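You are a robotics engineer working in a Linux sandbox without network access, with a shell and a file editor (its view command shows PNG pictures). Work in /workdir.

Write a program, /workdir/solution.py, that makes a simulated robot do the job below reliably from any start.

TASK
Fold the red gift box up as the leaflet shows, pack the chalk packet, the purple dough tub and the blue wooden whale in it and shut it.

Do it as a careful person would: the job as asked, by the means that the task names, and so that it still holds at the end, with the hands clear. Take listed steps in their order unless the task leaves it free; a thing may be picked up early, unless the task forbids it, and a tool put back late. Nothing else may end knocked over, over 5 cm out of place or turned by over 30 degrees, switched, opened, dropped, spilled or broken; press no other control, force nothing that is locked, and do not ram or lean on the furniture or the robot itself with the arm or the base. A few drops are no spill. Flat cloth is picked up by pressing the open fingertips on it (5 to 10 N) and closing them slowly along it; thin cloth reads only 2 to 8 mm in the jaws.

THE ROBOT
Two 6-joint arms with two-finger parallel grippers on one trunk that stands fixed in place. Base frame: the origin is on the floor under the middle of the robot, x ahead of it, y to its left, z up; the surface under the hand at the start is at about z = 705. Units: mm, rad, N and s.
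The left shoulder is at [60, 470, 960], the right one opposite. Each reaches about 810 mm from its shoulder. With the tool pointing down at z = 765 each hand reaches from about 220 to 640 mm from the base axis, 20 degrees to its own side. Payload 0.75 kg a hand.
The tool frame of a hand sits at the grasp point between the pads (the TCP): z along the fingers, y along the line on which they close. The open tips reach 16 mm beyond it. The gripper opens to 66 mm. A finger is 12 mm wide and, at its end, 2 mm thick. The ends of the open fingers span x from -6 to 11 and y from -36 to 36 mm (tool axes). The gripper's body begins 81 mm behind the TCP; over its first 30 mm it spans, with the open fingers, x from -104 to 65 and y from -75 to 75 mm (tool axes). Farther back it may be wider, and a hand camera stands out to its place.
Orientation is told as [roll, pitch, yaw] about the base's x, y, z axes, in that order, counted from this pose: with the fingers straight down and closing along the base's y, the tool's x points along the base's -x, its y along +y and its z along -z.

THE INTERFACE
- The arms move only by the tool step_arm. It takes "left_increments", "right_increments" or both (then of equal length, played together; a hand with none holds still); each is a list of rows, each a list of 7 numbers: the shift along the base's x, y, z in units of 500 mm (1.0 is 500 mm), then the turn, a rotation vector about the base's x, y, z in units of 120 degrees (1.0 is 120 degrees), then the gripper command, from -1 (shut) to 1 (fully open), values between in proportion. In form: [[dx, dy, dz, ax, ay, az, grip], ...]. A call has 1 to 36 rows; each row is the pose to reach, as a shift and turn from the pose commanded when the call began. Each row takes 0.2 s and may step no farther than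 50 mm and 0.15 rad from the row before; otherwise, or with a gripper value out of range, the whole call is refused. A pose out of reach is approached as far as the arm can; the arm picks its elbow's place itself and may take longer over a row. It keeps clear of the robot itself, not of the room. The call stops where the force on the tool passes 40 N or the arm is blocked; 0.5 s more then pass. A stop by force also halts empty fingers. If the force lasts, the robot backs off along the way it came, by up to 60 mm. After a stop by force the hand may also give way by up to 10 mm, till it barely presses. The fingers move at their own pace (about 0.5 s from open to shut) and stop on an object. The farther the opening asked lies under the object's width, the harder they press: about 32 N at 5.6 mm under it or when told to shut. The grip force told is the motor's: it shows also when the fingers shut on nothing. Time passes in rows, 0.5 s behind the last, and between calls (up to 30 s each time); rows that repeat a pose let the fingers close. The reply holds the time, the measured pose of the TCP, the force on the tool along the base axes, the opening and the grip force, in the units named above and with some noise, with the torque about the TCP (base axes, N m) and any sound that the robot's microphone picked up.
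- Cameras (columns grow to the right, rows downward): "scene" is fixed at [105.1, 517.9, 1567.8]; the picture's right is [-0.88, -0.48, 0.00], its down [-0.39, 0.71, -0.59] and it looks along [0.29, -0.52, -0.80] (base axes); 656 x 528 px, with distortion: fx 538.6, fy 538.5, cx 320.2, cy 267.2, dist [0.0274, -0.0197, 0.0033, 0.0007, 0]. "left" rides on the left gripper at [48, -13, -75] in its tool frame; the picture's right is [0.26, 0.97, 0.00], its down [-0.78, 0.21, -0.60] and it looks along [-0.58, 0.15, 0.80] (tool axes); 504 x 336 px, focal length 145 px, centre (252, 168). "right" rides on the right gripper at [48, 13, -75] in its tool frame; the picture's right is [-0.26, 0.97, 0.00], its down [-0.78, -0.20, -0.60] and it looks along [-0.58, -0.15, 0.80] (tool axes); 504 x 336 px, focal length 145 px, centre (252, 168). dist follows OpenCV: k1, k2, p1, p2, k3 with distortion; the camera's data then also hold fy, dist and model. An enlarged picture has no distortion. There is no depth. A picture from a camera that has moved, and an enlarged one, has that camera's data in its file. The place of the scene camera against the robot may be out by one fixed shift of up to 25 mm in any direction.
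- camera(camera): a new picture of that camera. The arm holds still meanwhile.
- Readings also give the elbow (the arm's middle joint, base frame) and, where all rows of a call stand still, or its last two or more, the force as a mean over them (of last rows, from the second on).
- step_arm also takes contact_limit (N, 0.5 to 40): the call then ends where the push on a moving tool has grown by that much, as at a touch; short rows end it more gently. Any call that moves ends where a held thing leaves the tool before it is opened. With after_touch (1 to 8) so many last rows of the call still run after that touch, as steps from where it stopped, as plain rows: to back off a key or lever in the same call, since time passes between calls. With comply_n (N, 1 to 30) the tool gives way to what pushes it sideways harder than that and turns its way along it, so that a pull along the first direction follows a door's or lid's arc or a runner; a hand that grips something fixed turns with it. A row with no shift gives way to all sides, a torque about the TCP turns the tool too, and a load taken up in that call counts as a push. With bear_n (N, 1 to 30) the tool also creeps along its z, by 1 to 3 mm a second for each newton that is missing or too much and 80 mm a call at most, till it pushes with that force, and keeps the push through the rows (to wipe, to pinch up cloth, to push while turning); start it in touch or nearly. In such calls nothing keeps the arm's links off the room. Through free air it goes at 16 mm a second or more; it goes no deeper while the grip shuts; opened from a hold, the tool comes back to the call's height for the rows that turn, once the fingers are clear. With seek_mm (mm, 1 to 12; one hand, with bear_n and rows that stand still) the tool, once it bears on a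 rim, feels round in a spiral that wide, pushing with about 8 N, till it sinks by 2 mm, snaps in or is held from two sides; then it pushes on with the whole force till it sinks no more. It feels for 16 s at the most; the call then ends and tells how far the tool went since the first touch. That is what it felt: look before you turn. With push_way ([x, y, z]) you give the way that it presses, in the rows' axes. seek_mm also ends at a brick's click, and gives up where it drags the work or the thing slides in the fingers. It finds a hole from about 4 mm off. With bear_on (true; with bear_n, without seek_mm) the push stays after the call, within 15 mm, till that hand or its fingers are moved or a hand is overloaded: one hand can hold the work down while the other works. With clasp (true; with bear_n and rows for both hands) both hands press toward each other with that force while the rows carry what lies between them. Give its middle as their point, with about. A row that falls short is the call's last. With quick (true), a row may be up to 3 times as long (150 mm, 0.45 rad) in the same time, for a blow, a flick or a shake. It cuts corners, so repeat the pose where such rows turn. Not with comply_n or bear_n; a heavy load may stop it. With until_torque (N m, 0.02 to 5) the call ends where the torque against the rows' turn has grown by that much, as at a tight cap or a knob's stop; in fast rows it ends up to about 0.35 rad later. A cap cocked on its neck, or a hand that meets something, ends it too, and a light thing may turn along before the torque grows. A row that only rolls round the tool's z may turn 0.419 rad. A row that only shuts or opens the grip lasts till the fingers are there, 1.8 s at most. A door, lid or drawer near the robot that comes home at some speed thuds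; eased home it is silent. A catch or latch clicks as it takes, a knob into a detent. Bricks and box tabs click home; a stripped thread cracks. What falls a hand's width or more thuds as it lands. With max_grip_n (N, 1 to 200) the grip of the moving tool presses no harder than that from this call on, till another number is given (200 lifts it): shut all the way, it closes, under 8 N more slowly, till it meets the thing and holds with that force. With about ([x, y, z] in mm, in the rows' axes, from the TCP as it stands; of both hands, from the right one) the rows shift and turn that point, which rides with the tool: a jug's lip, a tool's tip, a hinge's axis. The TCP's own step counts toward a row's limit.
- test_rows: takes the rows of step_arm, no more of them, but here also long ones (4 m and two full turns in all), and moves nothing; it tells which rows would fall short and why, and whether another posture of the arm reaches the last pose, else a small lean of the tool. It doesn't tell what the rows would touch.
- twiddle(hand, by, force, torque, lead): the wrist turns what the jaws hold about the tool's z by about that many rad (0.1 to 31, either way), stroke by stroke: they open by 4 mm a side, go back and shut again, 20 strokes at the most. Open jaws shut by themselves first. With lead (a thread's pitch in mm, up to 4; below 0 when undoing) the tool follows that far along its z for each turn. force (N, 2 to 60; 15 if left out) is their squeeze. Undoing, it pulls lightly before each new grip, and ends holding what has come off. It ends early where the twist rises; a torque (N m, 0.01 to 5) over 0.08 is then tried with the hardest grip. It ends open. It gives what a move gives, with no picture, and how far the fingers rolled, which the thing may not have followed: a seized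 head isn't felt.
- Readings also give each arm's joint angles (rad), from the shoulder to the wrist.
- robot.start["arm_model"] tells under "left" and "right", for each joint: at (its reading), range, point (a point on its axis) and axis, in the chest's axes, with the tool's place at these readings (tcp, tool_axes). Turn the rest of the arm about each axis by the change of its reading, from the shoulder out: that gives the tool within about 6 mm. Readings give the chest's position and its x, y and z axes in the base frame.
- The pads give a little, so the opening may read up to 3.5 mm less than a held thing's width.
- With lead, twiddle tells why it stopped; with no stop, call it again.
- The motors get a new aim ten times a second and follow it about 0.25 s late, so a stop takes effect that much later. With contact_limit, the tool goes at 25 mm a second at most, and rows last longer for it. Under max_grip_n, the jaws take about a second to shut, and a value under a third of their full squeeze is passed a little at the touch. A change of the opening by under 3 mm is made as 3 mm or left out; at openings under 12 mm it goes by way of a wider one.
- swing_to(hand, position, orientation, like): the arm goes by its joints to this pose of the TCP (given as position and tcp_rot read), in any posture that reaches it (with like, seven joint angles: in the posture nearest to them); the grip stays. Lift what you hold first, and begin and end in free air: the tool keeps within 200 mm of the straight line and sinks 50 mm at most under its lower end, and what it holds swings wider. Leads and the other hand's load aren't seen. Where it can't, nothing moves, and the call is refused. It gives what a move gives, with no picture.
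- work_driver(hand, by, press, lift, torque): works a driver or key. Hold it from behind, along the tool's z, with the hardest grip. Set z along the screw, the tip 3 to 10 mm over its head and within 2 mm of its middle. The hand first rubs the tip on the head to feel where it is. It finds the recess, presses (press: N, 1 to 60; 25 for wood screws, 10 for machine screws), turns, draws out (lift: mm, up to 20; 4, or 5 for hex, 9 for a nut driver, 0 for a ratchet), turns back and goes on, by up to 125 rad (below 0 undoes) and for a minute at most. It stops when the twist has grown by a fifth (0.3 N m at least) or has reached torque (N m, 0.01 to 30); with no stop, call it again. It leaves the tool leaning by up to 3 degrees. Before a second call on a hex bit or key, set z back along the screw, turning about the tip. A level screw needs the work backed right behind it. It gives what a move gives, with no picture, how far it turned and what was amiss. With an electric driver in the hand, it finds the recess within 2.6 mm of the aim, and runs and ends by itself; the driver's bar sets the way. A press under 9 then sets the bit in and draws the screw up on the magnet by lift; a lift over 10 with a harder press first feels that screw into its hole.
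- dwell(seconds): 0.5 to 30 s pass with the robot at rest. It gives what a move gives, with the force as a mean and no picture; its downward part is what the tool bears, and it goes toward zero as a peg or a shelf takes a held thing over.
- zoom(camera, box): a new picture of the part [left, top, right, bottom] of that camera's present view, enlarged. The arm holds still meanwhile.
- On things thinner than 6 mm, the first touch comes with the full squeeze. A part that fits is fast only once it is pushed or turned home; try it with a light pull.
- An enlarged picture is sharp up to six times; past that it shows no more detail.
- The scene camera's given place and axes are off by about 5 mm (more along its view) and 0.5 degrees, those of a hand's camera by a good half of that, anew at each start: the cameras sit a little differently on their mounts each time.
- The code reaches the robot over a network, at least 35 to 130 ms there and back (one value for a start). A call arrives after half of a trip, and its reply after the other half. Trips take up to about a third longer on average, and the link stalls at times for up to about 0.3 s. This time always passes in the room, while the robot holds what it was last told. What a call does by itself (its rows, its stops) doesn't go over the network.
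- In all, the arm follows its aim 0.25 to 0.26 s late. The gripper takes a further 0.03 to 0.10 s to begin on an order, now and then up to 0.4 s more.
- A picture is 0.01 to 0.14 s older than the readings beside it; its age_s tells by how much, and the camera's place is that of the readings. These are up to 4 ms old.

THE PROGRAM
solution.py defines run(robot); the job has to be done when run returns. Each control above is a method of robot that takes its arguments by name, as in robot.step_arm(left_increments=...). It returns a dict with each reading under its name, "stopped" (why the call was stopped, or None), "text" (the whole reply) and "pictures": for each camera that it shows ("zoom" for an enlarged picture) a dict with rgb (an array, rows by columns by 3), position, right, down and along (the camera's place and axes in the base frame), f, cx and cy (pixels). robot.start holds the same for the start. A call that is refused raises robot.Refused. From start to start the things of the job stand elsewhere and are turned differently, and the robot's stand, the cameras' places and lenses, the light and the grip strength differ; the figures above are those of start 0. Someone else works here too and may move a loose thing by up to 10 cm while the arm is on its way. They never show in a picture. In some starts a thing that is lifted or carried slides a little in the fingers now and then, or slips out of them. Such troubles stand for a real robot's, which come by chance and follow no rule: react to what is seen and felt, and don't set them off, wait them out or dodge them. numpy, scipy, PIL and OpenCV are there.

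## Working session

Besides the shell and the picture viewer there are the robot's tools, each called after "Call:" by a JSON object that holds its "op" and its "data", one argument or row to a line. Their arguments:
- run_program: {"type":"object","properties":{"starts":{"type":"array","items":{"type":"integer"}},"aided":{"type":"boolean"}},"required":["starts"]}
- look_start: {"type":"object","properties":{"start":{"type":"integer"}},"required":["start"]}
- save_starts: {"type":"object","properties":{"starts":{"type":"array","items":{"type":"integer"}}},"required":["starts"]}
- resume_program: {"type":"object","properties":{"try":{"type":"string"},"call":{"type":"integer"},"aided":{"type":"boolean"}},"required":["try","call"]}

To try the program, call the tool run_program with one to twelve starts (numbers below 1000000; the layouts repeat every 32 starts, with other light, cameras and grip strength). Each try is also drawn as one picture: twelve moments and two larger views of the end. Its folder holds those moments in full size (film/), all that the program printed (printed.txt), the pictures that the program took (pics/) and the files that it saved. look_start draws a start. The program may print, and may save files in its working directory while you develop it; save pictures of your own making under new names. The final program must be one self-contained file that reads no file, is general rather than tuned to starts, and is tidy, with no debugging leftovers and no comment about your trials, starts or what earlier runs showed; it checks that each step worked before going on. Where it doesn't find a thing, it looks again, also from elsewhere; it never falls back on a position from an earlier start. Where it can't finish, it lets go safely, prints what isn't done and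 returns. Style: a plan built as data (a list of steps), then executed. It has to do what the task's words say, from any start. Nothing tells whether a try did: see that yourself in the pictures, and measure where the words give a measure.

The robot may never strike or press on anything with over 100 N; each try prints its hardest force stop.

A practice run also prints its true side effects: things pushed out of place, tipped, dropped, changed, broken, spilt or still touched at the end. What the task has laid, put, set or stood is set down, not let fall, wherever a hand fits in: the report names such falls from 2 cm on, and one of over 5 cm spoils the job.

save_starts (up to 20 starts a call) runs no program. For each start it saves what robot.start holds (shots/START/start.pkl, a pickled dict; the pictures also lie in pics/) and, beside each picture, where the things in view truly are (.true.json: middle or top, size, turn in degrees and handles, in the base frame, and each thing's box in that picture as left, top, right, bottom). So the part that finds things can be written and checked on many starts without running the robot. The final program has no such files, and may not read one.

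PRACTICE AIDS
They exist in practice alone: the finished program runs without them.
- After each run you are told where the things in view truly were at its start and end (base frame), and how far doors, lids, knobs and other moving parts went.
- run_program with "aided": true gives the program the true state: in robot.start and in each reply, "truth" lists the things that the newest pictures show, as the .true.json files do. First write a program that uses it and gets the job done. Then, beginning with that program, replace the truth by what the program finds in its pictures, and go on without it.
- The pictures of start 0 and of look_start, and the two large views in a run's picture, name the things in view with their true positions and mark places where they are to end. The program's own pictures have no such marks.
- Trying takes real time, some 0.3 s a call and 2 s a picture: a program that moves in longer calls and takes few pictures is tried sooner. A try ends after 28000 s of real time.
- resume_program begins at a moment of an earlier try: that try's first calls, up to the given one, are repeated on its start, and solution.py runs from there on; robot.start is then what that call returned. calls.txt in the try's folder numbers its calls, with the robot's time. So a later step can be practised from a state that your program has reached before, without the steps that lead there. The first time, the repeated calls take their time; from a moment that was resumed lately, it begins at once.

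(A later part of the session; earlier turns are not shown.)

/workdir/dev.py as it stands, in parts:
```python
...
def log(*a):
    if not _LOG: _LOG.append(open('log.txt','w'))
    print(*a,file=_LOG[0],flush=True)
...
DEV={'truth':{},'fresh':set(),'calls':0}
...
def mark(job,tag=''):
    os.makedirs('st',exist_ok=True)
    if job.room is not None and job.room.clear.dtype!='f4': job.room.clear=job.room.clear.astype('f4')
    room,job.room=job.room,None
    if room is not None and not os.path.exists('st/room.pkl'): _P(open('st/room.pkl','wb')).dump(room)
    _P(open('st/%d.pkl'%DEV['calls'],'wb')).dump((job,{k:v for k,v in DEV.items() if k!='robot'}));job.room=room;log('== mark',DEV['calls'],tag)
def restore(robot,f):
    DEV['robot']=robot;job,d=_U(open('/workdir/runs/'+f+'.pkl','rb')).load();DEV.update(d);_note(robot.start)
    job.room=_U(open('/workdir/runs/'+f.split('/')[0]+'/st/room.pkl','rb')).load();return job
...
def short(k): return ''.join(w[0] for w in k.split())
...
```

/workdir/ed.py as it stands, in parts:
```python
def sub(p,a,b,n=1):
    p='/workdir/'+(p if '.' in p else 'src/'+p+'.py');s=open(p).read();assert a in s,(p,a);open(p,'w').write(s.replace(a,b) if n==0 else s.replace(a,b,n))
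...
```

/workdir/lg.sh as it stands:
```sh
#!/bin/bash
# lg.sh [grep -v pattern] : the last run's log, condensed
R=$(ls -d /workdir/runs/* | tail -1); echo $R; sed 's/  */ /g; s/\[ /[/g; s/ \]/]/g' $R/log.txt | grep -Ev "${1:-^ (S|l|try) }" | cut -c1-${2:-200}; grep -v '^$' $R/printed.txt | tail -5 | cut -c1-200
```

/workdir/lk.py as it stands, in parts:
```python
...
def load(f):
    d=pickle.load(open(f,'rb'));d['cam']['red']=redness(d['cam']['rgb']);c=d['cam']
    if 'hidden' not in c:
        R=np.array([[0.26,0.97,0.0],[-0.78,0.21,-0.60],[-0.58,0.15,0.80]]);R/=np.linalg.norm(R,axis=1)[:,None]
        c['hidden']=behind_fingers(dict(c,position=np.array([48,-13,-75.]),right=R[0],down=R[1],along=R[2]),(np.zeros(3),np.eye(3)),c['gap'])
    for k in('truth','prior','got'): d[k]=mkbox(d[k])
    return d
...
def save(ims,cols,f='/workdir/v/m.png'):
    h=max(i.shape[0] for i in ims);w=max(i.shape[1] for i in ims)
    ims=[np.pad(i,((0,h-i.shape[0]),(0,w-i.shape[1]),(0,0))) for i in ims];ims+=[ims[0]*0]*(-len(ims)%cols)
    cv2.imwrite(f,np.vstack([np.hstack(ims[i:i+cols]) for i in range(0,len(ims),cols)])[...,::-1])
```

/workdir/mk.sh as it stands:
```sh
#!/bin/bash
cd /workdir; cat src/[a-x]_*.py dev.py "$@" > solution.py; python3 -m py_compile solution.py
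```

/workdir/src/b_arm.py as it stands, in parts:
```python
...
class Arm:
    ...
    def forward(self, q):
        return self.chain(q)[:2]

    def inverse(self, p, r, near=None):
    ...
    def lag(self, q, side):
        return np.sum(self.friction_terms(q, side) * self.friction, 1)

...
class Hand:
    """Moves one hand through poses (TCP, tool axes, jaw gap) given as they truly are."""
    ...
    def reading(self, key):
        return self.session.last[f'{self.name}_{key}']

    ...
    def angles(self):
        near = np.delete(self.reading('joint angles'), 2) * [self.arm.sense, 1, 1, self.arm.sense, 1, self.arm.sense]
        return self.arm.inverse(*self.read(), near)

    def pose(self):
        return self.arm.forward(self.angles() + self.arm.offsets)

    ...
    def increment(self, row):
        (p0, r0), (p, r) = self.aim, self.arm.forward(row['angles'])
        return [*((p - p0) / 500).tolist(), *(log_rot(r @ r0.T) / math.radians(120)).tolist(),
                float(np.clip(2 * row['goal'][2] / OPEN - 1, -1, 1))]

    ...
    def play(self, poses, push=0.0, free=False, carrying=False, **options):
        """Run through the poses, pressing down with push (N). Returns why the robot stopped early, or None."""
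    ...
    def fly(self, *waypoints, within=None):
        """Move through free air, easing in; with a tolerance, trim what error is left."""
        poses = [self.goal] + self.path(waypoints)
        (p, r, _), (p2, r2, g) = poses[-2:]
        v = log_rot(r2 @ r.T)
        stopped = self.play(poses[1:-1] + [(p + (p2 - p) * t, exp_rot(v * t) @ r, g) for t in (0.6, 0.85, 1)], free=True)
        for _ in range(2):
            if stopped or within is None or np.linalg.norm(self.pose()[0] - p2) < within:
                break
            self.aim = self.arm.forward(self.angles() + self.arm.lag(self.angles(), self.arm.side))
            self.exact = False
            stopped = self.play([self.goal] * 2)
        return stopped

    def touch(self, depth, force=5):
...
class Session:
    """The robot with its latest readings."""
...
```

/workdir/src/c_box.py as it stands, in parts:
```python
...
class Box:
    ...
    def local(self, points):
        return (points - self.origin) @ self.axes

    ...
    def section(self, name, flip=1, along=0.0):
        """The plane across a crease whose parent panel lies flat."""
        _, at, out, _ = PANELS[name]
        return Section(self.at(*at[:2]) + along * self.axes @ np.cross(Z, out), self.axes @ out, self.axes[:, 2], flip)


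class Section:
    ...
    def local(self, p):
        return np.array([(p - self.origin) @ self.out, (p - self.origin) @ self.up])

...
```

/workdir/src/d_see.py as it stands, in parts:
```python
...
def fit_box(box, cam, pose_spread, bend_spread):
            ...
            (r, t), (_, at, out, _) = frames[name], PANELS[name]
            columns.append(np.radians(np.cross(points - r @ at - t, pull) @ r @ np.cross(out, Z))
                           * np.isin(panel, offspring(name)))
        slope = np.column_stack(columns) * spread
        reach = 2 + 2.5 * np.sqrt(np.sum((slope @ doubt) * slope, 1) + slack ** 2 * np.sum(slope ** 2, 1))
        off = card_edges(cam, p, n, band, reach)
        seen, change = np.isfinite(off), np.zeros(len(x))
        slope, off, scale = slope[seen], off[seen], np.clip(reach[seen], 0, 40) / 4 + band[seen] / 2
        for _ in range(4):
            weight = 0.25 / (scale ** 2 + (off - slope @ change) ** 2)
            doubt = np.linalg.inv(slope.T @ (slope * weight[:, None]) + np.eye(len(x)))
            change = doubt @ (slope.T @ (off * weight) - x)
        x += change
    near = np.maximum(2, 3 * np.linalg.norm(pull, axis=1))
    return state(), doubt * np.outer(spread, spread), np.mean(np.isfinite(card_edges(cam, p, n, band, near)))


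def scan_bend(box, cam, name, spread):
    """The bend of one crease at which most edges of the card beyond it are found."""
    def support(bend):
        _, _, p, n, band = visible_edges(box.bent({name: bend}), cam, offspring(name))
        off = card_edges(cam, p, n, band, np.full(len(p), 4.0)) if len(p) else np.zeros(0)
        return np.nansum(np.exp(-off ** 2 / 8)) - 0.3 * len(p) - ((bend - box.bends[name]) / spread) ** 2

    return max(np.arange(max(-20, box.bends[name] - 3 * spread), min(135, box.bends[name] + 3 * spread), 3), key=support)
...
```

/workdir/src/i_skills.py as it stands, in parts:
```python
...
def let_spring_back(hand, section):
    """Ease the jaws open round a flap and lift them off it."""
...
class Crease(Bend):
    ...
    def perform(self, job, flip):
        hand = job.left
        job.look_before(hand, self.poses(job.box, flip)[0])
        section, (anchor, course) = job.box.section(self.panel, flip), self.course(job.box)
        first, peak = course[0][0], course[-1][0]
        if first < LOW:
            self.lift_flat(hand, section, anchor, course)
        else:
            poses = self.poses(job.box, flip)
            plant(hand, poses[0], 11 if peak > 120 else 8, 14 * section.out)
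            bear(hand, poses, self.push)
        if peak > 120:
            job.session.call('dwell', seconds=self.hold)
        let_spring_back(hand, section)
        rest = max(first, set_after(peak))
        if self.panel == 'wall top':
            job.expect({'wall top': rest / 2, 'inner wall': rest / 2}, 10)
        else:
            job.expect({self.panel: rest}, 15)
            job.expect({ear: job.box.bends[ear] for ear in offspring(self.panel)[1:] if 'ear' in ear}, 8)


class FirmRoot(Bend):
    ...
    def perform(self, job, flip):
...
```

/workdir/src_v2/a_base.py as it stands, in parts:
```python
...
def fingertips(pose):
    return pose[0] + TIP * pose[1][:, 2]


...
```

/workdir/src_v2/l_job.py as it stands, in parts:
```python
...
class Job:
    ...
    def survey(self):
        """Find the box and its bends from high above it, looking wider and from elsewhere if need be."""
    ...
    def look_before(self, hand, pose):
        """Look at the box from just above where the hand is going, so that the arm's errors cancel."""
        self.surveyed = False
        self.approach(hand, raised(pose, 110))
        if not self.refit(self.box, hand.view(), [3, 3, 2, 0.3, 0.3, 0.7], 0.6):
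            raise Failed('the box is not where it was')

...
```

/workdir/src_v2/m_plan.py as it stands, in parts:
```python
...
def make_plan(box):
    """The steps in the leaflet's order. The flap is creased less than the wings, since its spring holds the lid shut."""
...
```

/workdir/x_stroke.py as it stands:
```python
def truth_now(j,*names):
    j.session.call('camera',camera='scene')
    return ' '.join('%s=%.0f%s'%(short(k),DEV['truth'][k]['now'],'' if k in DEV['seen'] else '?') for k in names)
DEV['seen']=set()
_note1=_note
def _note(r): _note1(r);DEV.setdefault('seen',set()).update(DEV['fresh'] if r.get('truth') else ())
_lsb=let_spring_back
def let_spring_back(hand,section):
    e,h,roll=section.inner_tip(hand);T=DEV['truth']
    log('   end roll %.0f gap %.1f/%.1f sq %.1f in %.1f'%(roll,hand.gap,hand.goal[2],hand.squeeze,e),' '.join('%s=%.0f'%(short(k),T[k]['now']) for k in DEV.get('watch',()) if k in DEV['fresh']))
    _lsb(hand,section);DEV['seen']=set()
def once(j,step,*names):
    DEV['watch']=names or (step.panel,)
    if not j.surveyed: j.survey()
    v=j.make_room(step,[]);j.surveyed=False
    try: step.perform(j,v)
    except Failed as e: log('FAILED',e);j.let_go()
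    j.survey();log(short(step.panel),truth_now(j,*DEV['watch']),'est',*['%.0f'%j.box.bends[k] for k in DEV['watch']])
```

```bash
cd /workdir && sed -n '/mark 411/,/mark 489/p' runs/079_start27/log.txt | cut -c1-200; sed -n '411,452p' runs/079_start27/calls.txt | cut -c1-60 | tr '\n' ';' | cut -c1-1800; cat crop.py; ls runs/079_start27/pics | sed -n '1,3p'; ls runs/079_start27/pics | wc -l
```

```text
== mark 411 10 fold the right side t713
== mark 411 11 roll the front wall over the ears t713
 try 1 ease 0.9
  l 414 0.93  388,323/178 [8 5 1] wt=67/37 iw=6/35 
  call 423 step_arm row 4 passed its limit at 51 N  
  call 427 step_arm row 1 the held thing left the tool; C=M 
  S 437 0.97  397,296/178 [9 4 0] wt=77/70 iw=101/108 
== mark 437 12 click the tabs of the front wall home t752
 try 1 ease 3.7
  l 440 1.00  396,301/178 [8 9 2] fw=96/90 wt=76/70 iw=101/108 
  call 450 swing_to None ['heard: thud']
  S 452 0.50 REJECT 396,301/178 [ 18 100   2] fw=90/46 wt=90/44 iw=90/60 rfe=90/84 ls=90/82 lfe=90/79 
  S 455 0.70  385,205/-178 [7 4 1] fw=90/46 wt=90/44 iw=90/60 rfe=90/84 ls=90/82 lfe=90/79 
 try 1 ease 3.4
  l 458 0.73  390,195/-178 [11 -7  4] fw=90/46 wt=90/44 iw=90/60 rfe=90/84 ls=90/82 lfe=90/79 
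  call 462 step_arm row 5 passed its limit at 45 N  
  S 468 0.65 REJECT 390,195/-178 [ 13 -16   4] iw=90/59 rs=90/83 rfe=90/77 ls=90/81 lfe=90/75 
  S 471 0.81  381,219/-179 [4 8 7] iw=90/59 rs=90/83 rfe=90/77 ls=90/81 
 try 1 ease 3.5
  l 474 0.96  388,216/178 [11  6  3] fw=90/38 wt=90/42 iw=90/59 rs=90/83 rfe=90/77 ls=90/81 lfe=90/75 lbe=66/72 
  S 486 0.67 REJECT 388,216/178 [  5 -33   3] iw=90/56 rs=90/82 rfe=90/76 ls=90/80 lbe=66/72 
  S 489 0.70  389,253/-176 [6 4 1] iw=90/56 rs=90/82 rfe=90/76 ls=90/80 lbe=66/72 
== mark 489 13 fold the left lid wing t814
411 713.4 s zoom;412 715.6 s swing_to;413 716.7 s dwell;414 716.8 s camera;415 719.5 s step_arm;416 720.7 s step_arm;417 722.7 s step_arm;418 726.1 s step_arm;419 727.4 s step_arm;420 729.4 s step_arm;421 730.4 s step_arm;422 732.3 s step_arm;423 733.5 s step_arm;424 736.9 s step_arm;425 738.5 s step_arm;426 739.7 s step_arm;427 740.8 s step_arm;428 742.0 s step_arm;429 743.4 s step_arm;430 744.7 s step_arm;431 746.1 s step_arm;432 747.3 s step_arm;433 748.1 s step_arm;434 749.4 s step_arm;435 751.1 s swing_to;436 752.3 s dwell;437 752.4 s zoom;438 754.3 s swing_to;439 755.3 s dwell;440 755.4 s camera;441 757.3 s step_arm;442 758.3 s step_arm;443 759.4 s step_arm;444 761.0 s step_arm;445 763.1 s step_arm;446 765.4 s step_arm;447 766.1 s step_arm;448 766.9 s step_arm;449 768.5 s step_arm;450 770.4 s swing_to;451 771.5 s dwell;452 771.6 s zoom;
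"""crop.py RUN x,y,z half idx... : crops of the run's last scene pictures round a point"""
import sys,glob,json,re,numpy as np
from PIL import Image,ImageDraw
R=glob.glob('runs/%s*'%sys.argv[1])[0]
fs=sorted(glob.glob(R+'/pics/*_scene.png'),key=lambda f:int(re.findall(r'(\d+)_scene',f)[0]))
P=np.array(eval(sys.argv[2]),float);half=int(sys.argv[3]);idx=[int(a) for a in sys.argv[4:]]
fs=[fs[i] for i in idx];n=min(3,len(fs));S=420
W=Image.new('RGB',(n*S,-(-len(fs)//n)*S))
for i,f in enumerate(fs):
    c=json.load(open(f[:-4]+'.json'));d=P-c['position'];z=d@c['along'];u,v=c['cx']+c['f']*(d@c['right'])/z,c['cy']+c['f']*(d@c['down'])/z
    im=Image.open(f).convert('RGB').crop((u-half,v-half,u+half,v+half)).resize((S,S),Image.LANCZOS)
    im=Image.fromarray(((np.array(im)/255.)**0.6*255).astype('u1'));ImageDraw.Draw(im).text((4,4),f.split('/')[-1],fill='yellow');W.paste(im,(i%n*S,i//n*S))
W.save('v/m.png')
000_left.json
000_left.png
000_right.json
266
```

```bash
cd /workdir && ls runs/079_start27/pics/*.png | xargs -n1 basename | sed 's/.png//' | tr '\n' ' ' | cut -c700-2000; ls runs/079_start27/film; python3 - <<'E'
from lk import *
ims=[]
for f in (414,437,440,452):
    d=load('runs/079_start27/looks/%d.pkl'%f);ims.append(cv2.resize(((d['cam']['rgb']/255.)**.7*255).astype('u1'),None,fx=1.4,fy=1.4,interpolation=cv2.INTER_CUBIC))
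save(ims,2)
E
```

```text
m 488_left 501_zoom 504_zoom 507_left 517_zoom 520_zoom 523_left 535_zoom 539_zoom 542_left 554_zoom 557_zoom 560_zoom 563_left 574_zoom 577_zoom 580_zoom 583_zoom 586_left 599_zoom 602_zoom 605_zoom 608_left 621_zoom 624_zoom 627_left 639_zoom 642_zoom 645_left 658_zoom 661_zoom 664_left 677_zoom 680_zoom 683_zoom 686_left 697_zoom 700_zoom 703_zoom 706_left 718_zoom 721_zoom 724_zoom 727_left 739_zoom 742_zoom 745_zoom 748_left 760_zoom 763_left 776_zoom 780_zoom 784_left 795_zoom 798_left 812_zoom 
00_0s.png
01_38s.png
02_90s.png
03_131s.png
04_185s.png
05_292s.png
06_482s.png
07_660s.png
08_812s.png
09_998s.png
10_1264s.png
11_1443s.png
```

View /workdir/v/m.png

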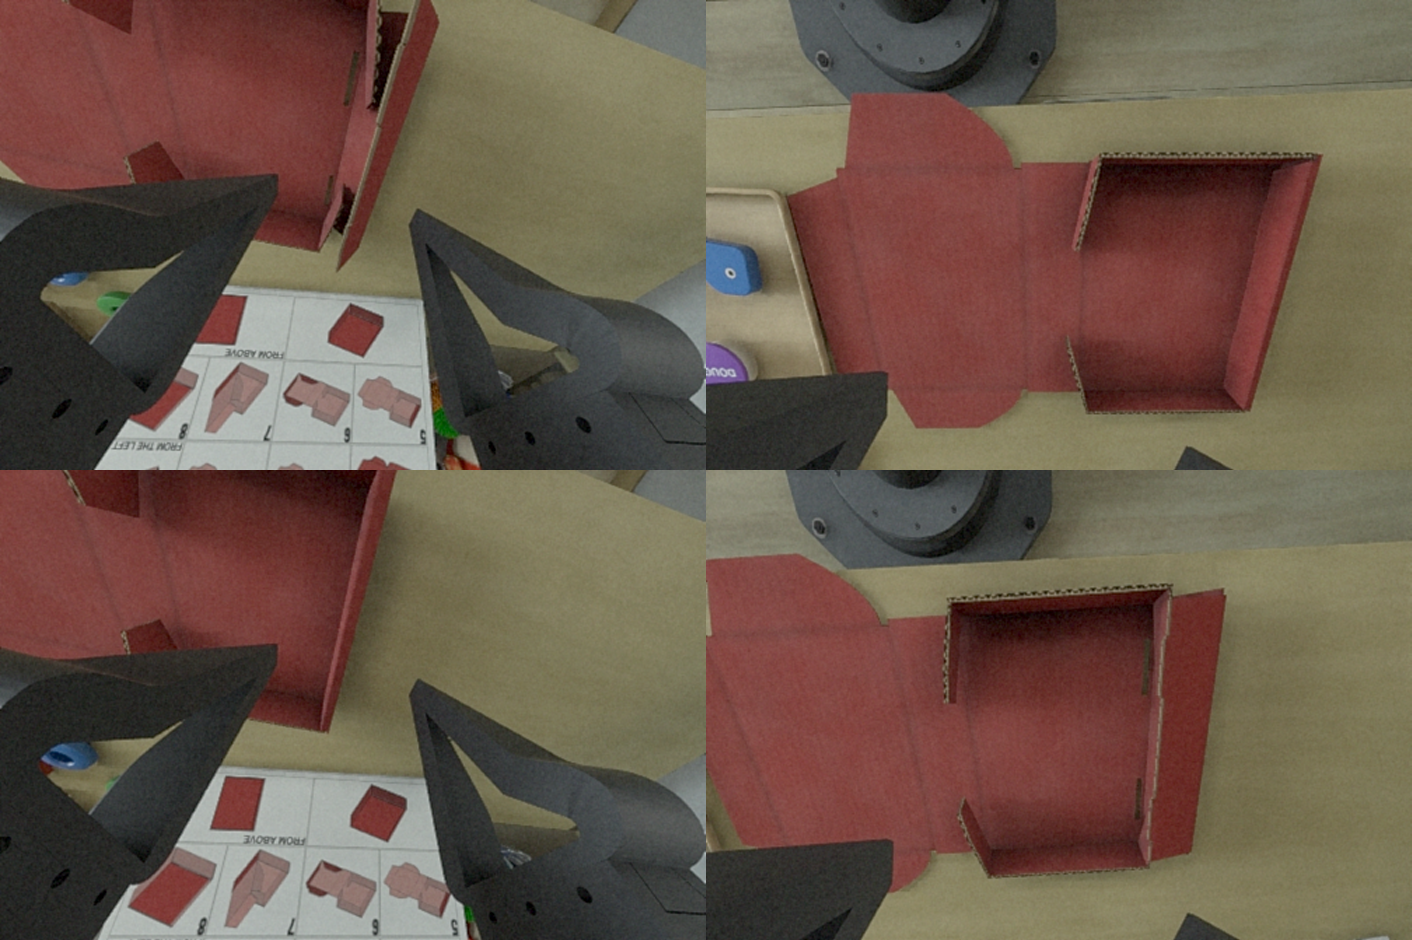

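```bash
cd /workdir && cat > x_trace.py <<'E'
def trace(j,names,section=None,pics=False):
    base=Session.call
    def call(s,name,**kw):
        r=base(s,name,**kw)
        if name in('step_arm','swing_to') and DEV.get('trace',1):
            h=j.left;sec=section or j.box.section('front wall');T=DEV['truth'];b=T['box']
            p,R=h.pose();tip=sec.local(fingertips((p,R)))
            log(' ',DEV['calls'],name[:2],'tips',tip.round(),'gap %.0f sq %.0f'%(h.gap,h.squeeze),'F',np.round(h.reading('ft_force')),' '.join('%s=%.0f'%(short(k),T[k]['now']) for k in names if k in DEV['fresh']),'@%d,%d,%d t%d'%(*b['centre'],b['tilt']))
            if pics: base(s,'camera',camera='scene')
        return r
    Session.call=call
E
cat > r.py <<'E'
def run(robot):
    j=restore(robot,'079_start27/st/437')
    trace(j,('front wall','wall top','inner wall'),j.box.section('front wall'))
    step=make_plan(DEV['box0'])[12]
    step.perform(j,1);j.survey()
E
./mk.sh x_trace.py r.py
```

```text
(no output)
```

Call:
{"op": "resume_program", "data": {
  "try": "079_start27",
  "call": 437,
  "aided": true
}}

```text
start 27: the program ran to its end; ended at 773 s after 18 calls; force stops 2, the hardest at 51 N; side effects: none; picture: runs/086_start27/film.png
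truly, at the start (base frame, mm): red gift box middle [463.0, 394.0, 706.0], turned -179.0 degrees; chalk packet middle [521.0, -107.0, 720.0], turned -94.0 degrees; red gift box inside top [463.0, 393.0, 708.0], turned -179.0 degrees; purple dough tub middle [435.0, -104.0, 725.0], turned -99.0 degrees; blue wooden whale middle [355.0, -77.0, 720.0], turned -107.0 degrees; red gift box right back ear middle [349.0, 290.0, 706.0], turned to 0.0 degrees (shut 90.0, open 0.0); red gift box right lid wing middle [361.0, 190.0, 706.0], turned to 0.0 degrees (shut 90.0, open 0.0); red gift box back wall middle [465.0, 292.0, 706.0], turned to -0.0 degrees (shut 90.0, open 0.0); red gift box lid middle [467.0, 195.0, 706.0], turned to 0.0 degrees (shut 90.0, open 0.0); red gift box right side middle [346.0, 392.0, 706.0], turned to 0.0 degrees (shut 90.0, open 0.0); tray of presents middle [436.0, -94.0, 712.0], turned -99.0 degrees; red gift box lid flap middle [469.0, 103.0, 706.0], turned to 0.0 degrees (shut 90.0, open 0.0); red gift box left lid wing middle [574.0, 194.0, 706.0], turned to 0.0 degrees (shut 90.0, open 0.0); red gift box left back ear middle [582.0, 295.0, 706.0], turned to 0.0 degrees (shut 90.0, open 0.0); red gift box left side middle [581.0, 397.0, 706.0], turned to 0.0 degrees (shut 90.0, open 0.0); red gift box right front ear middle [344.0, 494.0, 706.0], turned to -0.0 degrees (shut 90.0, open 0.0)
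truly, at the end (base frame, mm): red gift box middle [388.0, 283.0, 706.0], turned 178.0 degrees; chalk packet middle [520.0, -115.0, 720.0], turned -87.0 degrees; red gift box inside top [388.0, 281.0, 708.0], turned 178.0 degrees; purple dough tub middle [434.0, -121.0, 725.0], turned -93.0 degrees; blue wooden whale middle [351.0, -102.0, 720.0], turned -100.0 degrees; red gift box right back ear middle [320.0, 205.0, 734.0], turned to 76.4 degrees (shut 90.0, open 0.0); red gift box left back ear middle [453.0, 199.0, 736.0], turned to 72.3 degrees (shut 90.0, open 0.0); red gift box inner wall middle [391.0, 369.0, 763.0], turned to 60.7 degrees (shut 90.0, open 0.0); red gift box right side middle [295.0, 286.0, 732.0], turned to 86.7 degrees (shut 90.0, open 0.0); red gift box back wall middle [385.0, 181.0, 707.0], turned to 0.1 degrees (shut 90.0, open 0.0); red gift box left side middle [483.0, 279.0, 732.0], turned to 81.8 degrees (shut 90.0, open 0.0); sponge middle [585.0, -585.0, 721.0]; glockenspiel mallet middle [562.0, -370.0, 713.0], turned -90.0 degrees; red gift box lid middle [381.0, 84.0, 707.0], turned to -0.1 degrees (shut 90.0, open 0.0); red gift box right front ear middle [327.0, 361.0, 734.0], turned to 84.4 degrees (shut 90.0, open 0.0); red gift box wall top middle [392.0, 392.0, 749.0], turned to 44.4 degrees (shut 90.0, open 0.0)
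truly, parts that move: red gift box right back ear turns from 90 (shut) to 0 (open) degrees: 0 at the start, -22 to 139.6 on the way, 76.4 at the end; red gift box right lid wing turns from 90 (shut) to 0 (open) degrees: 0 at the start, 0 to 0.1 on the way, 0.1 at the end; red gift box back wall turns from 90 (shut) to 0 (open) degrees: -0 at the start, -0.9 to 2.9 on the way, 0.1 at the end; red gift box lid turns from 90 (shut) to 0 (open) degrees: 0 at the start, -0.1 to 0.1 on the way, -0.1 at the end; red gift box right side turns from 90 (shut) to 0 (open) degrees: 0 at the start, 0 to 145.6 on the way, 86.7 at the end; red gift box lid flap turns from 90 (shut) to 0 (open) degrees: 0 at the start, 0 to 0 on the way, 0 at the end; red gift box left lid wing turns from 90 (shut) to 0 (open) degrees: 0 at the start, 0 to 0.2 on the way, 0.2 at the end; red gift box left back ear turns from 90 (shut) to 0 (open) degrees: 0 at the start, -5.3 to 133.5 on the way, 72.3 at the end
```

```bash
cd /workdir && ./lg.sh zzz
```

```text
/workdir/runs/086_start27
 438 sw tips [-4. 114.] gap 66 sq 0 F [3. -0. 0.] fw=90 wt=70 iw=108 @389,293,707 t0
 l 440 0.99 397,302/178 [9 9 1] fw=96/90 wt=76/70 iw=101/108 
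 441 st tips [4. 62.] gap 0 sq 23 F [1. 0. 2.] fw=90 wt=70 iw=108 @389,293,707 t0
 442 st tips [-3. 62.] gap 0 sq 23 F [-2. 1. 1.] fw=90 wt=70 iw=108 @389,293,707 t0
 443 st tips [4. 59.] gap 0 sq 23 F [2. -0. -1.] fw=90 wt=70 iw=108 @389,293,707 t0
 444 st tips [1. 54.] gap 0 sq 24 F [0. 0. 6.] fw=90 wt=70 iw=108 @389,293,707 t0
 445 st tips [3. 54.] gap 0 sq 24 F [-4. 3. 9.] fw=87 wt=48 iw=61 @389,293,707 t0
 446 st tips [1. 54.] gap 0 sq 23 F [-8. 3. 23.] fw=88 wt=46 iw=61 @391,292,707 t0
 447 st tips [2. 69.] gap 0 sq 23 F [-0. 1. -2.] fw=70 wt=45 iw=61 @388,282,716 t6
 448 st tips [1. 86.] gap 0 sq 23 F [-0. -0. -1.] fw=51 wt=44 iw=61 @388,283,706 t0
 449 st tips [1. 87.] gap 66 sq 0 F [-0. 1. -0.] fw=50 wt=44 iw=61 @388,283,706 t0
 450 sw tips [-190. 337.] gap 66 sq 0 F [0. -1. -2.] wt=44 iw=61 @388,283,706 t0
 S 452 0.73 REJECT 397,302/178 [10 19 1] wt=90/44 iw=90/61 rfe=90/84 ls=90/82 lfe=90/80 
 453 sw tips [-189. 381.] gap 66 sq 0 F [-1. 2. -2.] wt=44 iw=61 @388,283,706 t0
 S 455 0.75 395,287/178 [7 5 2] wt=90/44 iw=90/61 rfe=90/84 ls=90/82 
```

```bash
cd /workdir && cat > r.py <<'E'
def run(robot):
    j=restore(robot,'079_start27/st/411')
    trace(j,('front wall','wall top','inner wall','left side','right side','left front ear','right front ear'),j.box.section('front wall'),True)
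    step=make_plan(DEV['box0'])[11]
    step.perform(j,1)
E
./mk.sh x_trace.py r.py
```

```text
(no output)
```

Call:
{"op": "resume_program", "data": {
  "try": "079_start27",
  "call": 411,
  "aided": true
}}

```text
start 27: the program ran to its end; ended at 750 s after 40 calls; force stops 2, the hardest at 55 N; side effects: none; picture: runs/087_start27/film.png
truly, at the start (base frame, mm): red gift box middle [463.0, 394.0, 706.0], turned -179.0 degrees; chalk packet middle [521.0, -107.0, 720.0], turned -94.0 degrees; red gift box inside top [463.0, 393.0, 708.0], turned -179.0 degrees; purple dough tub middle [435.0, -104.0, 725.0], turned -99.0 degrees; blue wooden whale middle [355.0, -77.0, 720.0], turned -107.0 degrees; red gift box right back ear middle [349.0, 290.0, 706.0], turned to 0.0 degrees (shut 90.0, open 0.0); red gift box right lid wing middle [361.0, 190.0, 706.0], turned to 0.0 degrees (shut 90.0, open 0.0); red gift box back wall middle [465.0, 292.0, 706.0], turned to -0.0 degrees (shut 90.0, open 0.0); red gift box lid middle [467.0, 195.0, 706.0], turned to 0.0 degrees (shut 90.0, open 0.0); red gift box right side middle [346.0, 392.0, 706.0], turned to 0.0 degrees (shut 90.0, open 0.0); tray of presents middle [436.0, -94.0, 712.0], turned -99.0 degrees; red gift box lid flap middle [469.0, 103.0, 706.0], turned to 0.0 degrees (shut 90.0, open 0.0); red gift box left lid wing middle [574.0, 194.0, 706.0], turned to 0.0 degrees (shut 90.0, open 0.0); red gift box left back ear middle [582.0, 295.0, 706.0], turned to 0.0 degrees (shut 90.0, open 0.0); red gift box left side middle [581.0, 397.0, 706.0], turned to 0.0 degrees (shut 90.0, open 0.0); red gift box right front ear middle [344.0, 494.0, 706.0], turned to -0.0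 degrees (shut 90.0, open 0.0)
truly, at the end (base frame, mm): red gift box middle [386.0, 293.0, 707.0], turned 178.0 degrees; chalk packet middle [519.0, -112.0, 720.0], turned -89.0 degrees; red gift box inside top [386.0, 291.0, 708.0], turned 178.0 degrees; purple dough tub middle [433.0, -115.0, 725.0], turned -94.0 degrees; blue wooden whale middle [351.0, -92.0, 720.0], turned -102.0 degrees; red gift box wall top middle [388.0, 367.0, 759.0], turned to 73.8 degrees (shut 90.0, open 0.0); red gift box inner wall middle [388.0, 363.0, 734.0], turned to 105.1 degrees (shut 90.0, open 0.0); red gift box front wall middle [388.0, 370.0, 732.0], turned to 89.7 degrees (shut 90.0, open 0.0); red gift box right front ear middle [325.0, 369.0, 733.0], turned to 89.6 degrees (shut 90.0, open 0.0); red gift box left front ear middle [451.0, 364.0, 733.0], turned to 89.6 degrees (shut 90.0, open 0.0); red gift box right side middle [294.0, 296.0, 732.0], turned to 88.6 degrees (shut 90.0, open 0.0); red gift box left side middle [478.0, 290.0, 732.0], turned to 88.5 degrees (shut 90.0, open 0.0); red gift box right back ear middle [319.0, 215.0, 733.0], turned to 76.5 degrees (shut 90.0, open 0.0); red gift box left back ear middle [448.0, 209.0, 733.0], turned to 72.3 degrees (shut 90.0, open 0.0); red gift box back wall middle [382.0, 191.0, 707.0], turned to -0.1 degrees (shut 90.0, open 0.0); left birch drawer middle [431.0, 244.0, 591.0], slid to 0.0 (shut 0.0, open 304.0)
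truly, parts that move: red gift box right back ear turns from 90 (shut) to 0 (open) degrees: 0 at the start, -22 to 139.6 on the way, 76.5 at the end; red gift box right lid wing turns from 90 (shut) to 0 (open) degrees: 0 at the start, 0 to 0.1 on the way, 0.1 at the end; red gift box back wall turns from 90 (shut) to 0 (open) degrees: -0 at the start, -0.9 to 0.5 on the way, -0.1 at the end; red gift box lid turns from 90 (shut) to 0 (open) degrees: 0 at the start, -0.1 to 0.1 on the way, 0 at the end; red gift box right side turns from 90 (shut) to 0 (open) degrees: 0 at the start, 0 to 145.6 on the way, 88.6 at the end; red gift box lid flap turns from 90 (shut) to 0 (open) degrees: 0 at the start, 0 to 0 on the way, 0 at the end; red gift box left lid wing turns from 90 (shut) to 0 (open) degrees: 0 at the start, 0 to 0.2 on the way, 0.2 at the end; red gift box left back ear turns from 90 (shut) to 0 (open) degrees: 0 at the start, -5.3 to 133.5 on the way, 72.3 at the end
```

```bash
cd /workdir && ./lg.sh zzz; python3 crop.py 087 385,390,750 60 2 4 5 6 7 8
```

```text
/workdir/runs/087_start27
 412 sw tips [2. 129.] gap 66 sq 0 F [1. 0. 2.] fw=45 wt=37 iw=35 ls=82 rs=79 lfe=79 rfe=76 @381,319,707 t0
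 l 415 0.93 388,323/178 [8 5 1] wt=67/37 iw=6/35 
 416 st tips [59. 111.] gap 66 sq 0 F [1. 0. 2.] fw=45 wt=37 iw=35 ls=82 rs=79 lfe=79 rfe=76 @381,319,707 t0
 418 st tips [54. 103.] gap 66 sq 0 F [-2. 1. 2.] fw=45 wt=37 iw=35 ls=82 rs=79 lfe=79 rfe=76 @381,319,707 t0
 420 st tips [33. 85.] gap 65 sq 0 F [2. 0. -0.] fw=47 wt=49 iw=45 ls=81 rs=78 lfe=79 rfe=76 @379,317,706 t0
 422 st tips [13. 55.] gap 66 sq 1 F [-3. -0. 5.] fw=59 wt=54 iw=49 ls=79 rs=78 lfe=85 rfe=88 @381,316,706 t0
 424 st tips [-2. 55.] gap 46 sq 0 F [2. 2. 3.] fw=65 wt=52 iw=52 ls=80 rs=79 lfe=93 rfe=97 @381,316,706 t0
 426 st tips [-24. 50.] gap 46 sq 0 F [-0. 3. 4.] fw=79 wt=53 iw=50 ls=83 rs=83 lfe=108 rfe=110 @381,310,706 t0
 428 st tips [-30. 47.] gap 45 sq 4 F [-2. 2. 6.] fw=85 wt=52 iw=50 ls=86 rs=87 lfe=116 rfe=118 @382,308,706 t0
 430 st tips [-37. 45.] gap 44 sq 4 F [-6. 5. 22.] fw=92 wt=50 iw=53 ls=91 rs=92 lfe=125 rfe=128 @385,305,706 t0
 call 432 step_arm row 4 passed its limit at 55 N 
 432 st tips [-37. 47.] gap 44 sq 0 F [1. 1. 0.] fw=83 wt=56 iw=55 ls=85 rs=89 lfe=89 rfe=89 @387,300,707 t0
 434 st tips [-38. 26.] gap 35 sq 1 F [-1. -0. 4.] fw=88 wt=75 iw=66 ls=88 rs=89 lfe=89 rfe=89 @387,298,706 t0
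 436 st tips [-35. 18.] gap 31 sq 1 F [0. -2. 3.] fw=88 wt=82 iw=71 ls=88 rs=89 lfe=89 rfe=90 @385,299,707 t0
 438 st tips [-31. 12.] gap 22 sq 2 F [-2. -1. 3.] fw=89 wt=83 iw=81 ls=89 rs=89 lfe=90 rfe=90 @386,299,706 t0
 440 st tips [-32. 11.] gap 16 sq 3 F [-1. 2. 3.] fw=89 wt=74 iw=97 ls=88 rs=89 lfe=90 rfe=90 @387,296,706 t0
 442 st tips [-31. 10.] gap 8 sq 24 F [1. -0. 1.] fw=90 wt=72 iw=108 ls=88 rs=88 lfe=90 rfe=90 @386,293,707 t0
 444 st tips [-31. 11.] gap 9 sq 27 F [-3. 1. 5.] fw=90 wt=75 iw=105 ls=89 rs=89 lfe=90 rfe=90 @386,293,707 t1
 446 st tips [-31. 10.] gap 8 sq 24 F [1. 0. 4.] fw=90 wt=74 iw=106 ls=89 rs=89 lfe=90 rfe=90 @386,292,707 t1
 448 st tips [-31. 8.] gap 30 sq 0 F [0. 0. 1.] fw=90 wt=74 iw=105 ls=88 rs=89 lfe=90 rfe=90 @386,293,707 t0
 450 st tips [-31. 81.] gap 30 sq 0 F [-0. 0. -1.] fw=90 wt=74 iw=105 ls=88 rs=89 lfe=90 rfe=90 @386,293,707 t0
```

View /workdir/v/m.png

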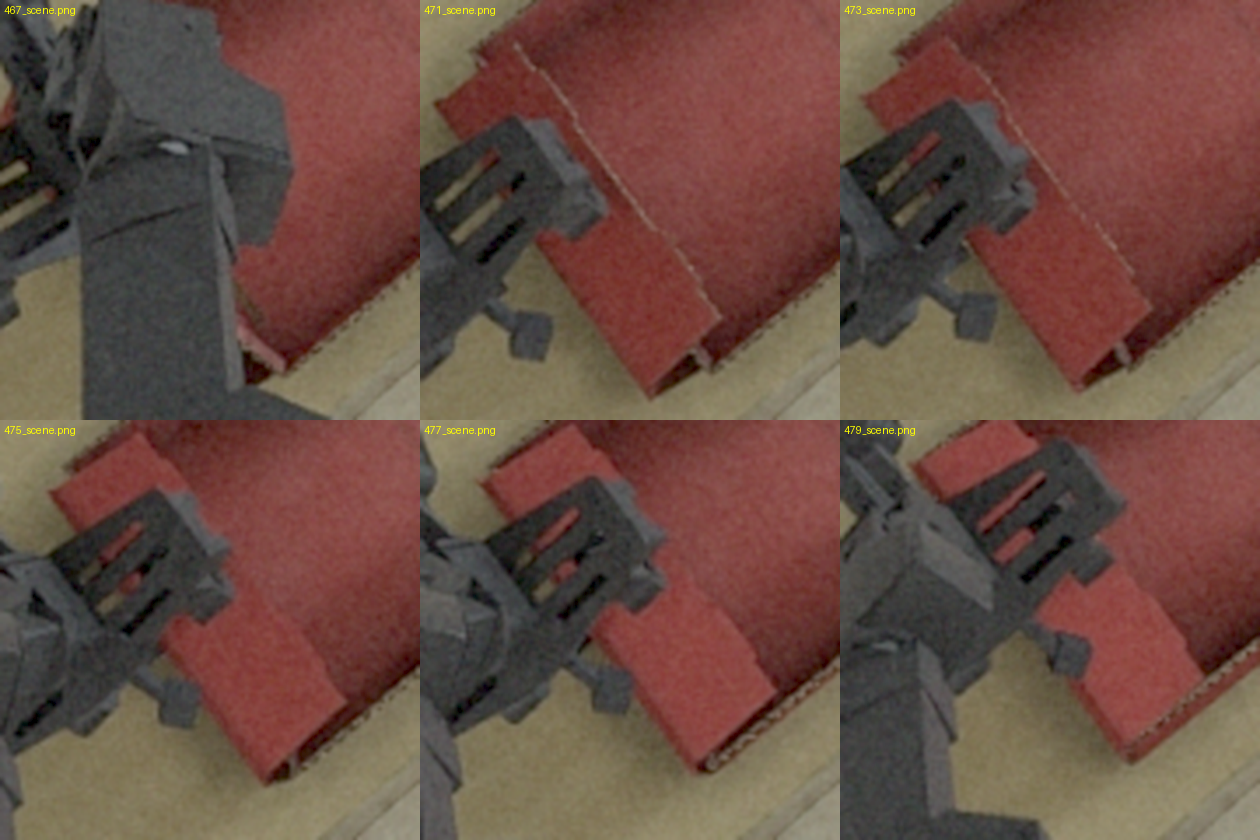

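```bash
cd /workdir && python3 - <<'E'
from ed import sub
sub('src/b_arm.py','''        for _ in range(2):
            if stopped or within is None or np.linalg.norm(self.pose()[0] - p2) < within:
                break
            self.aim = self.arm.forward(self.angles() + self.arm.lag(self.angles(), self.arm.side))
            self.exact = False
            stopped = self.play([self.goal] * 2)
        return stopped
''','''        for _ in range(4):
            if stopped or within is None or np.linalg.norm(self.pose()[0] - p2) < within:
                break
            stopped = self.trim()
        return stopped

    def trim(self):
        """Shift the aim by what the hand has missed its goal by."""
        arm, now = self.arm, self.angles()
        wanted = arm.inverse(*self.goal[:2], now) - arm.offsets
        self.aim, self.exact = arm.forward(now + arm.lag(now, arm.side)), False
        row = dict(goal=self.goal, angles=wanted + arm.lag(wanted, arm.side))
        stopped = self.session.call('step_arm', **{f'{self.name}_increments': [self.increment(row)] * 2})['stopped']
        self.aim = arm.forward(row['angles'])
        return stopped
''')
sub('src/i_skills.py',"""        if peak > 120:
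            job.session.call('dwell', seconds=self.hold)
        let_spring_back(hand, section)
        rest =""","""        if peak >= self.most:
            job.session.call('dwell', seconds=self.hold)
        let_spring_back(hand, section)
        rest =""")
sub('src/l_job.py',"[3, 3, 2, 0.3, 0.3, 0.7], 0.6)","[3, 3, 2, 0.3, 0.3, 0.7], 0.65)")
E
cat >> x_stroke.py <<'E'
_trim=Hand.trim
def _tr(s):
    a=np.linalg.norm(s.pose()[0]-s.goal[0]);r=_trim(s);log('    trim %.1f>%.1f'%(a,np.linalg.norm(s.pose()[0]-s.goal[0])));return r
Hand.trim=_tr
E
cat > r.py <<'E'
def run(robot):
    j=restore(robot,'079_start27/st/295')
    plan=make_plan(DEV['box0']);N='wall top','inner wall'
    once(j,plan[6],*N);mark(j,'first')
    once(j,plan[6],*N);mark(j,'second')
    once(j,plan[7],*N);mark(j,'root')
    for k in range(3): once(j,plan[8],'front wall',*N,'left side','right side')
    mark(j,'front')
E
./mk.sh x_stroke.py r.py
```

```text
(no output)
```

Call:
{"op": "resume_program", "data": {
  "try": "079_start27",
  "call": 295,
  "aided": true
}}

```text
start 27: the program ran to its end; ended at 695 s after 105 calls; force stops 2, the hardest at 40 N; side effects: none; picture: runs/088_start27/film.png
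truly, at the start (base frame, mm): red gift box middle [463.0, 394.0, 706.0], turned -179.0 degrees; chalk packet middle [521.0, -107.0, 720.0], turned -94.0 degrees; red gift box inside top [463.0, 393.0, 708.0], turned -179.0 degrees; purple dough tub middle [435.0, -104.0, 725.0], turned -99.0 degrees; blue wooden whale middle [355.0, -77.0, 720.0], turned -107.0 degrees; red gift box right back ear middle [349.0, 290.0, 706.0], turned to 0.0 degrees (shut 90.0, open 0.0); red gift box right lid wing middle [361.0, 190.0, 706.0], turned to 0.0 degrees (shut 90.0, open 0.0); red gift box back wall middle [465.0, 292.0, 706.0], turned to -0.0 degrees (shut 90.0, open 0.0); red gift box lid middle [467.0, 195.0, 706.0], turned to 0.0 degrees (shut 90.0, open 0.0); red gift box right side middle [346.0, 392.0, 706.0], turned to 0.0 degrees (shut 90.0, open 0.0); tray of presents middle [436.0, -94.0, 712.0], turned -99.0 degrees; red gift box lid flap middle [469.0, 103.0, 706.0], turned to 0.0 degrees (shut 90.0, open 0.0); red gift box left lid wing middle [574.0, 194.0, 706.0], turned to 0.0 degrees (shut 90.0, open 0.0); red gift box left back ear middle [582.0, 295.0, 706.0], turned to 0.0 degrees (shut 90.0, open 0.0); red gift box left side middle [581.0, 397.0, 706.0], turned to 0.0 degrees (shut 90.0, open 0.0); red gift box right front ear middle [344.0, 494.0, 706.0], turned to -0.0 degrees (shut 90.0, open 0.0)
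truly, at the end (base frame, mm): red gift box middle [381.0, 322.0, 707.0], turned 177.0 degrees; chalk packet middle [520.0, -108.0, 720.0], turned -92.0 degrees; red gift box inside top [381.0, 321.0, 708.0], turned 177.0 degrees; purple dough tub middle [434.0, -107.0, 725.0], turned -97.0 degrees; blue wooden whale middle [353.0, -81.0, 720.0], turned -106.0 degrees; red gift box right back ear middle [307.0, 247.0, 737.0], turned to 76.8 degrees (shut 90.0, open 0.0); red gift box left back ear middle [449.0, 237.0, 739.0], turned to 72.6 degrees (shut 90.0, open 0.0); red gift box right side middle [284.0, 328.0, 732.0], turned to 78.0 degrees (shut 90.0, open 0.0); red gift box inner wall middle [387.0, 427.0, 766.0], turned to 29.5 degrees (shut 90.0, open 0.0); red gift box back wall middle [375.0, 220.0, 707.0], turned to -0.0 degrees (shut 90.0, open 0.0); red gift box left side middle [480.0, 317.0, 731.0], turned to 71.9 degrees (shut 90.0, open 0.0); red gift box right front ear middle [317.0, 407.0, 737.0], turned to 76.1 degrees (shut 90.0, open 0.0); red gift box lid middle [369.0, 124.0, 706.0], turned to 0.0 degrees (shut 90.0, open 0.0); red gift box left front ear middle [458.0, 399.0, 740.0], turned to 75.6 degrees (shut 90.0, open 0.0); red gift box right lid wing middle [263.0, 127.0, 707.0], turned to 0.1 degrees (shut 90.0, open 0.0); red gift box front wall middle [386.0, 419.0, 722.0], turned to 37.0 degrees (shut 90.0, open 0.0)
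truly, parts that move: red gift box right back ear turns from 90 (shut) to 0 (open) degrees: 0 at the start, -22 to 139.6 on the way, 76.8 at the end; red gift box right lid wing turns from 90 (shut) to 0 (open) degrees: 0 at the start, 0 to 0.1 on the way, 0.1 at the end; red gift box back wall turns from 90 (shut) to 0 (open) degrees: -0 at the start, -0.4 to 0.2 on the way, -0 at the end; red gift box lid turns from 90 (shut) to 0 (open) degrees: 0 at the start, -0.1 to 0.1 on the way, 0 at the end; red gift box right side turns from 90 (shut) to 0 (open) degrees: 0 at the start, 0 to 145.6 on the way, 78 at the end; red gift box lid flap turns from 90 (shut) to 0 (open) degrees: 0 at the start, 0 to 0 on the way, 0 at the end; red gift box left lid wing turns from 90 (shut) to 0 (open) degrees: 0 at the start, 0 to 0.2 on the way, 0.2 at the end; red gift box left back ear turns from 90 (shut) to 0 (open) degrees: 0 at the start, -5.3 to 133.5 on the way, 72.6 at the end
```

```bash
cd /workdir && ./lg.sh
```

```text
/workdir/runs/088_start27
 trim 1.8>2.2
 trim 2.2>0.6
 end roll 48 gap 53.7/44.0 sq 5.2 in -1.0 wt=22 iw=35
wt wt=6 iw=13 est 7 8
== mark 312 first
 trim 3.0>1.3
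 trim 1.3>0.8
 end roll 48 gap 46.2/45.5 sq 4.6 in 0.3 wt=15 iw=60
 call 321 step_arm row 3 the held thing left the tool; C=M 
wt wt=7 iw=28 est 15 20
== mark 328 second
 end roll 45 gap 5.1/4.1 sq 9.5 in -4.4 wt=103 iw=35
 call 335 step_arm row 3 the held thing left the tool; C=M 
wt wt=54 iw=34 est 65 20
== mark 345 root
 trim 2.8>4.3
 trim 4.3>1.4
 trim 1.4>1.0
 end roll 48 gap 50.1/43.1 sq 6.0 in -1.4 fw=49 wt=83 iw=25 ls=71 rs=81
fw fw=21 wt=54 iw=31 ls=71 rs=81 est 18 66 25 69 82
 trim 1.3>1.2
 trim 1.2>0.9
 call 372 step_arm row 6 the held thing left the tool; C=M 
 call 373 step_arm row 9 passed its limit at 40 N 
 end roll 15 gap 50.1/50.9 sq 2.7 in -4.1 fw=27 wt=62 iw=31 ls=71 rs=79
fw fw=22 wt=54 iw=31 ls=71 rs=79 est 19 67 24 69 80
 trim 2.4>3.0
 trim 3.0>1.9
 trim 1.9>0.7
 end roll 47 gap 46.5/45.7 sq 3.8 in -6.7 fw=76 iw=30 ls=72 rs=78
fw fw=37 wt=54? iw=30 ls=72 rs=78 est 38 65 19 69 79
== mark 400 front
```

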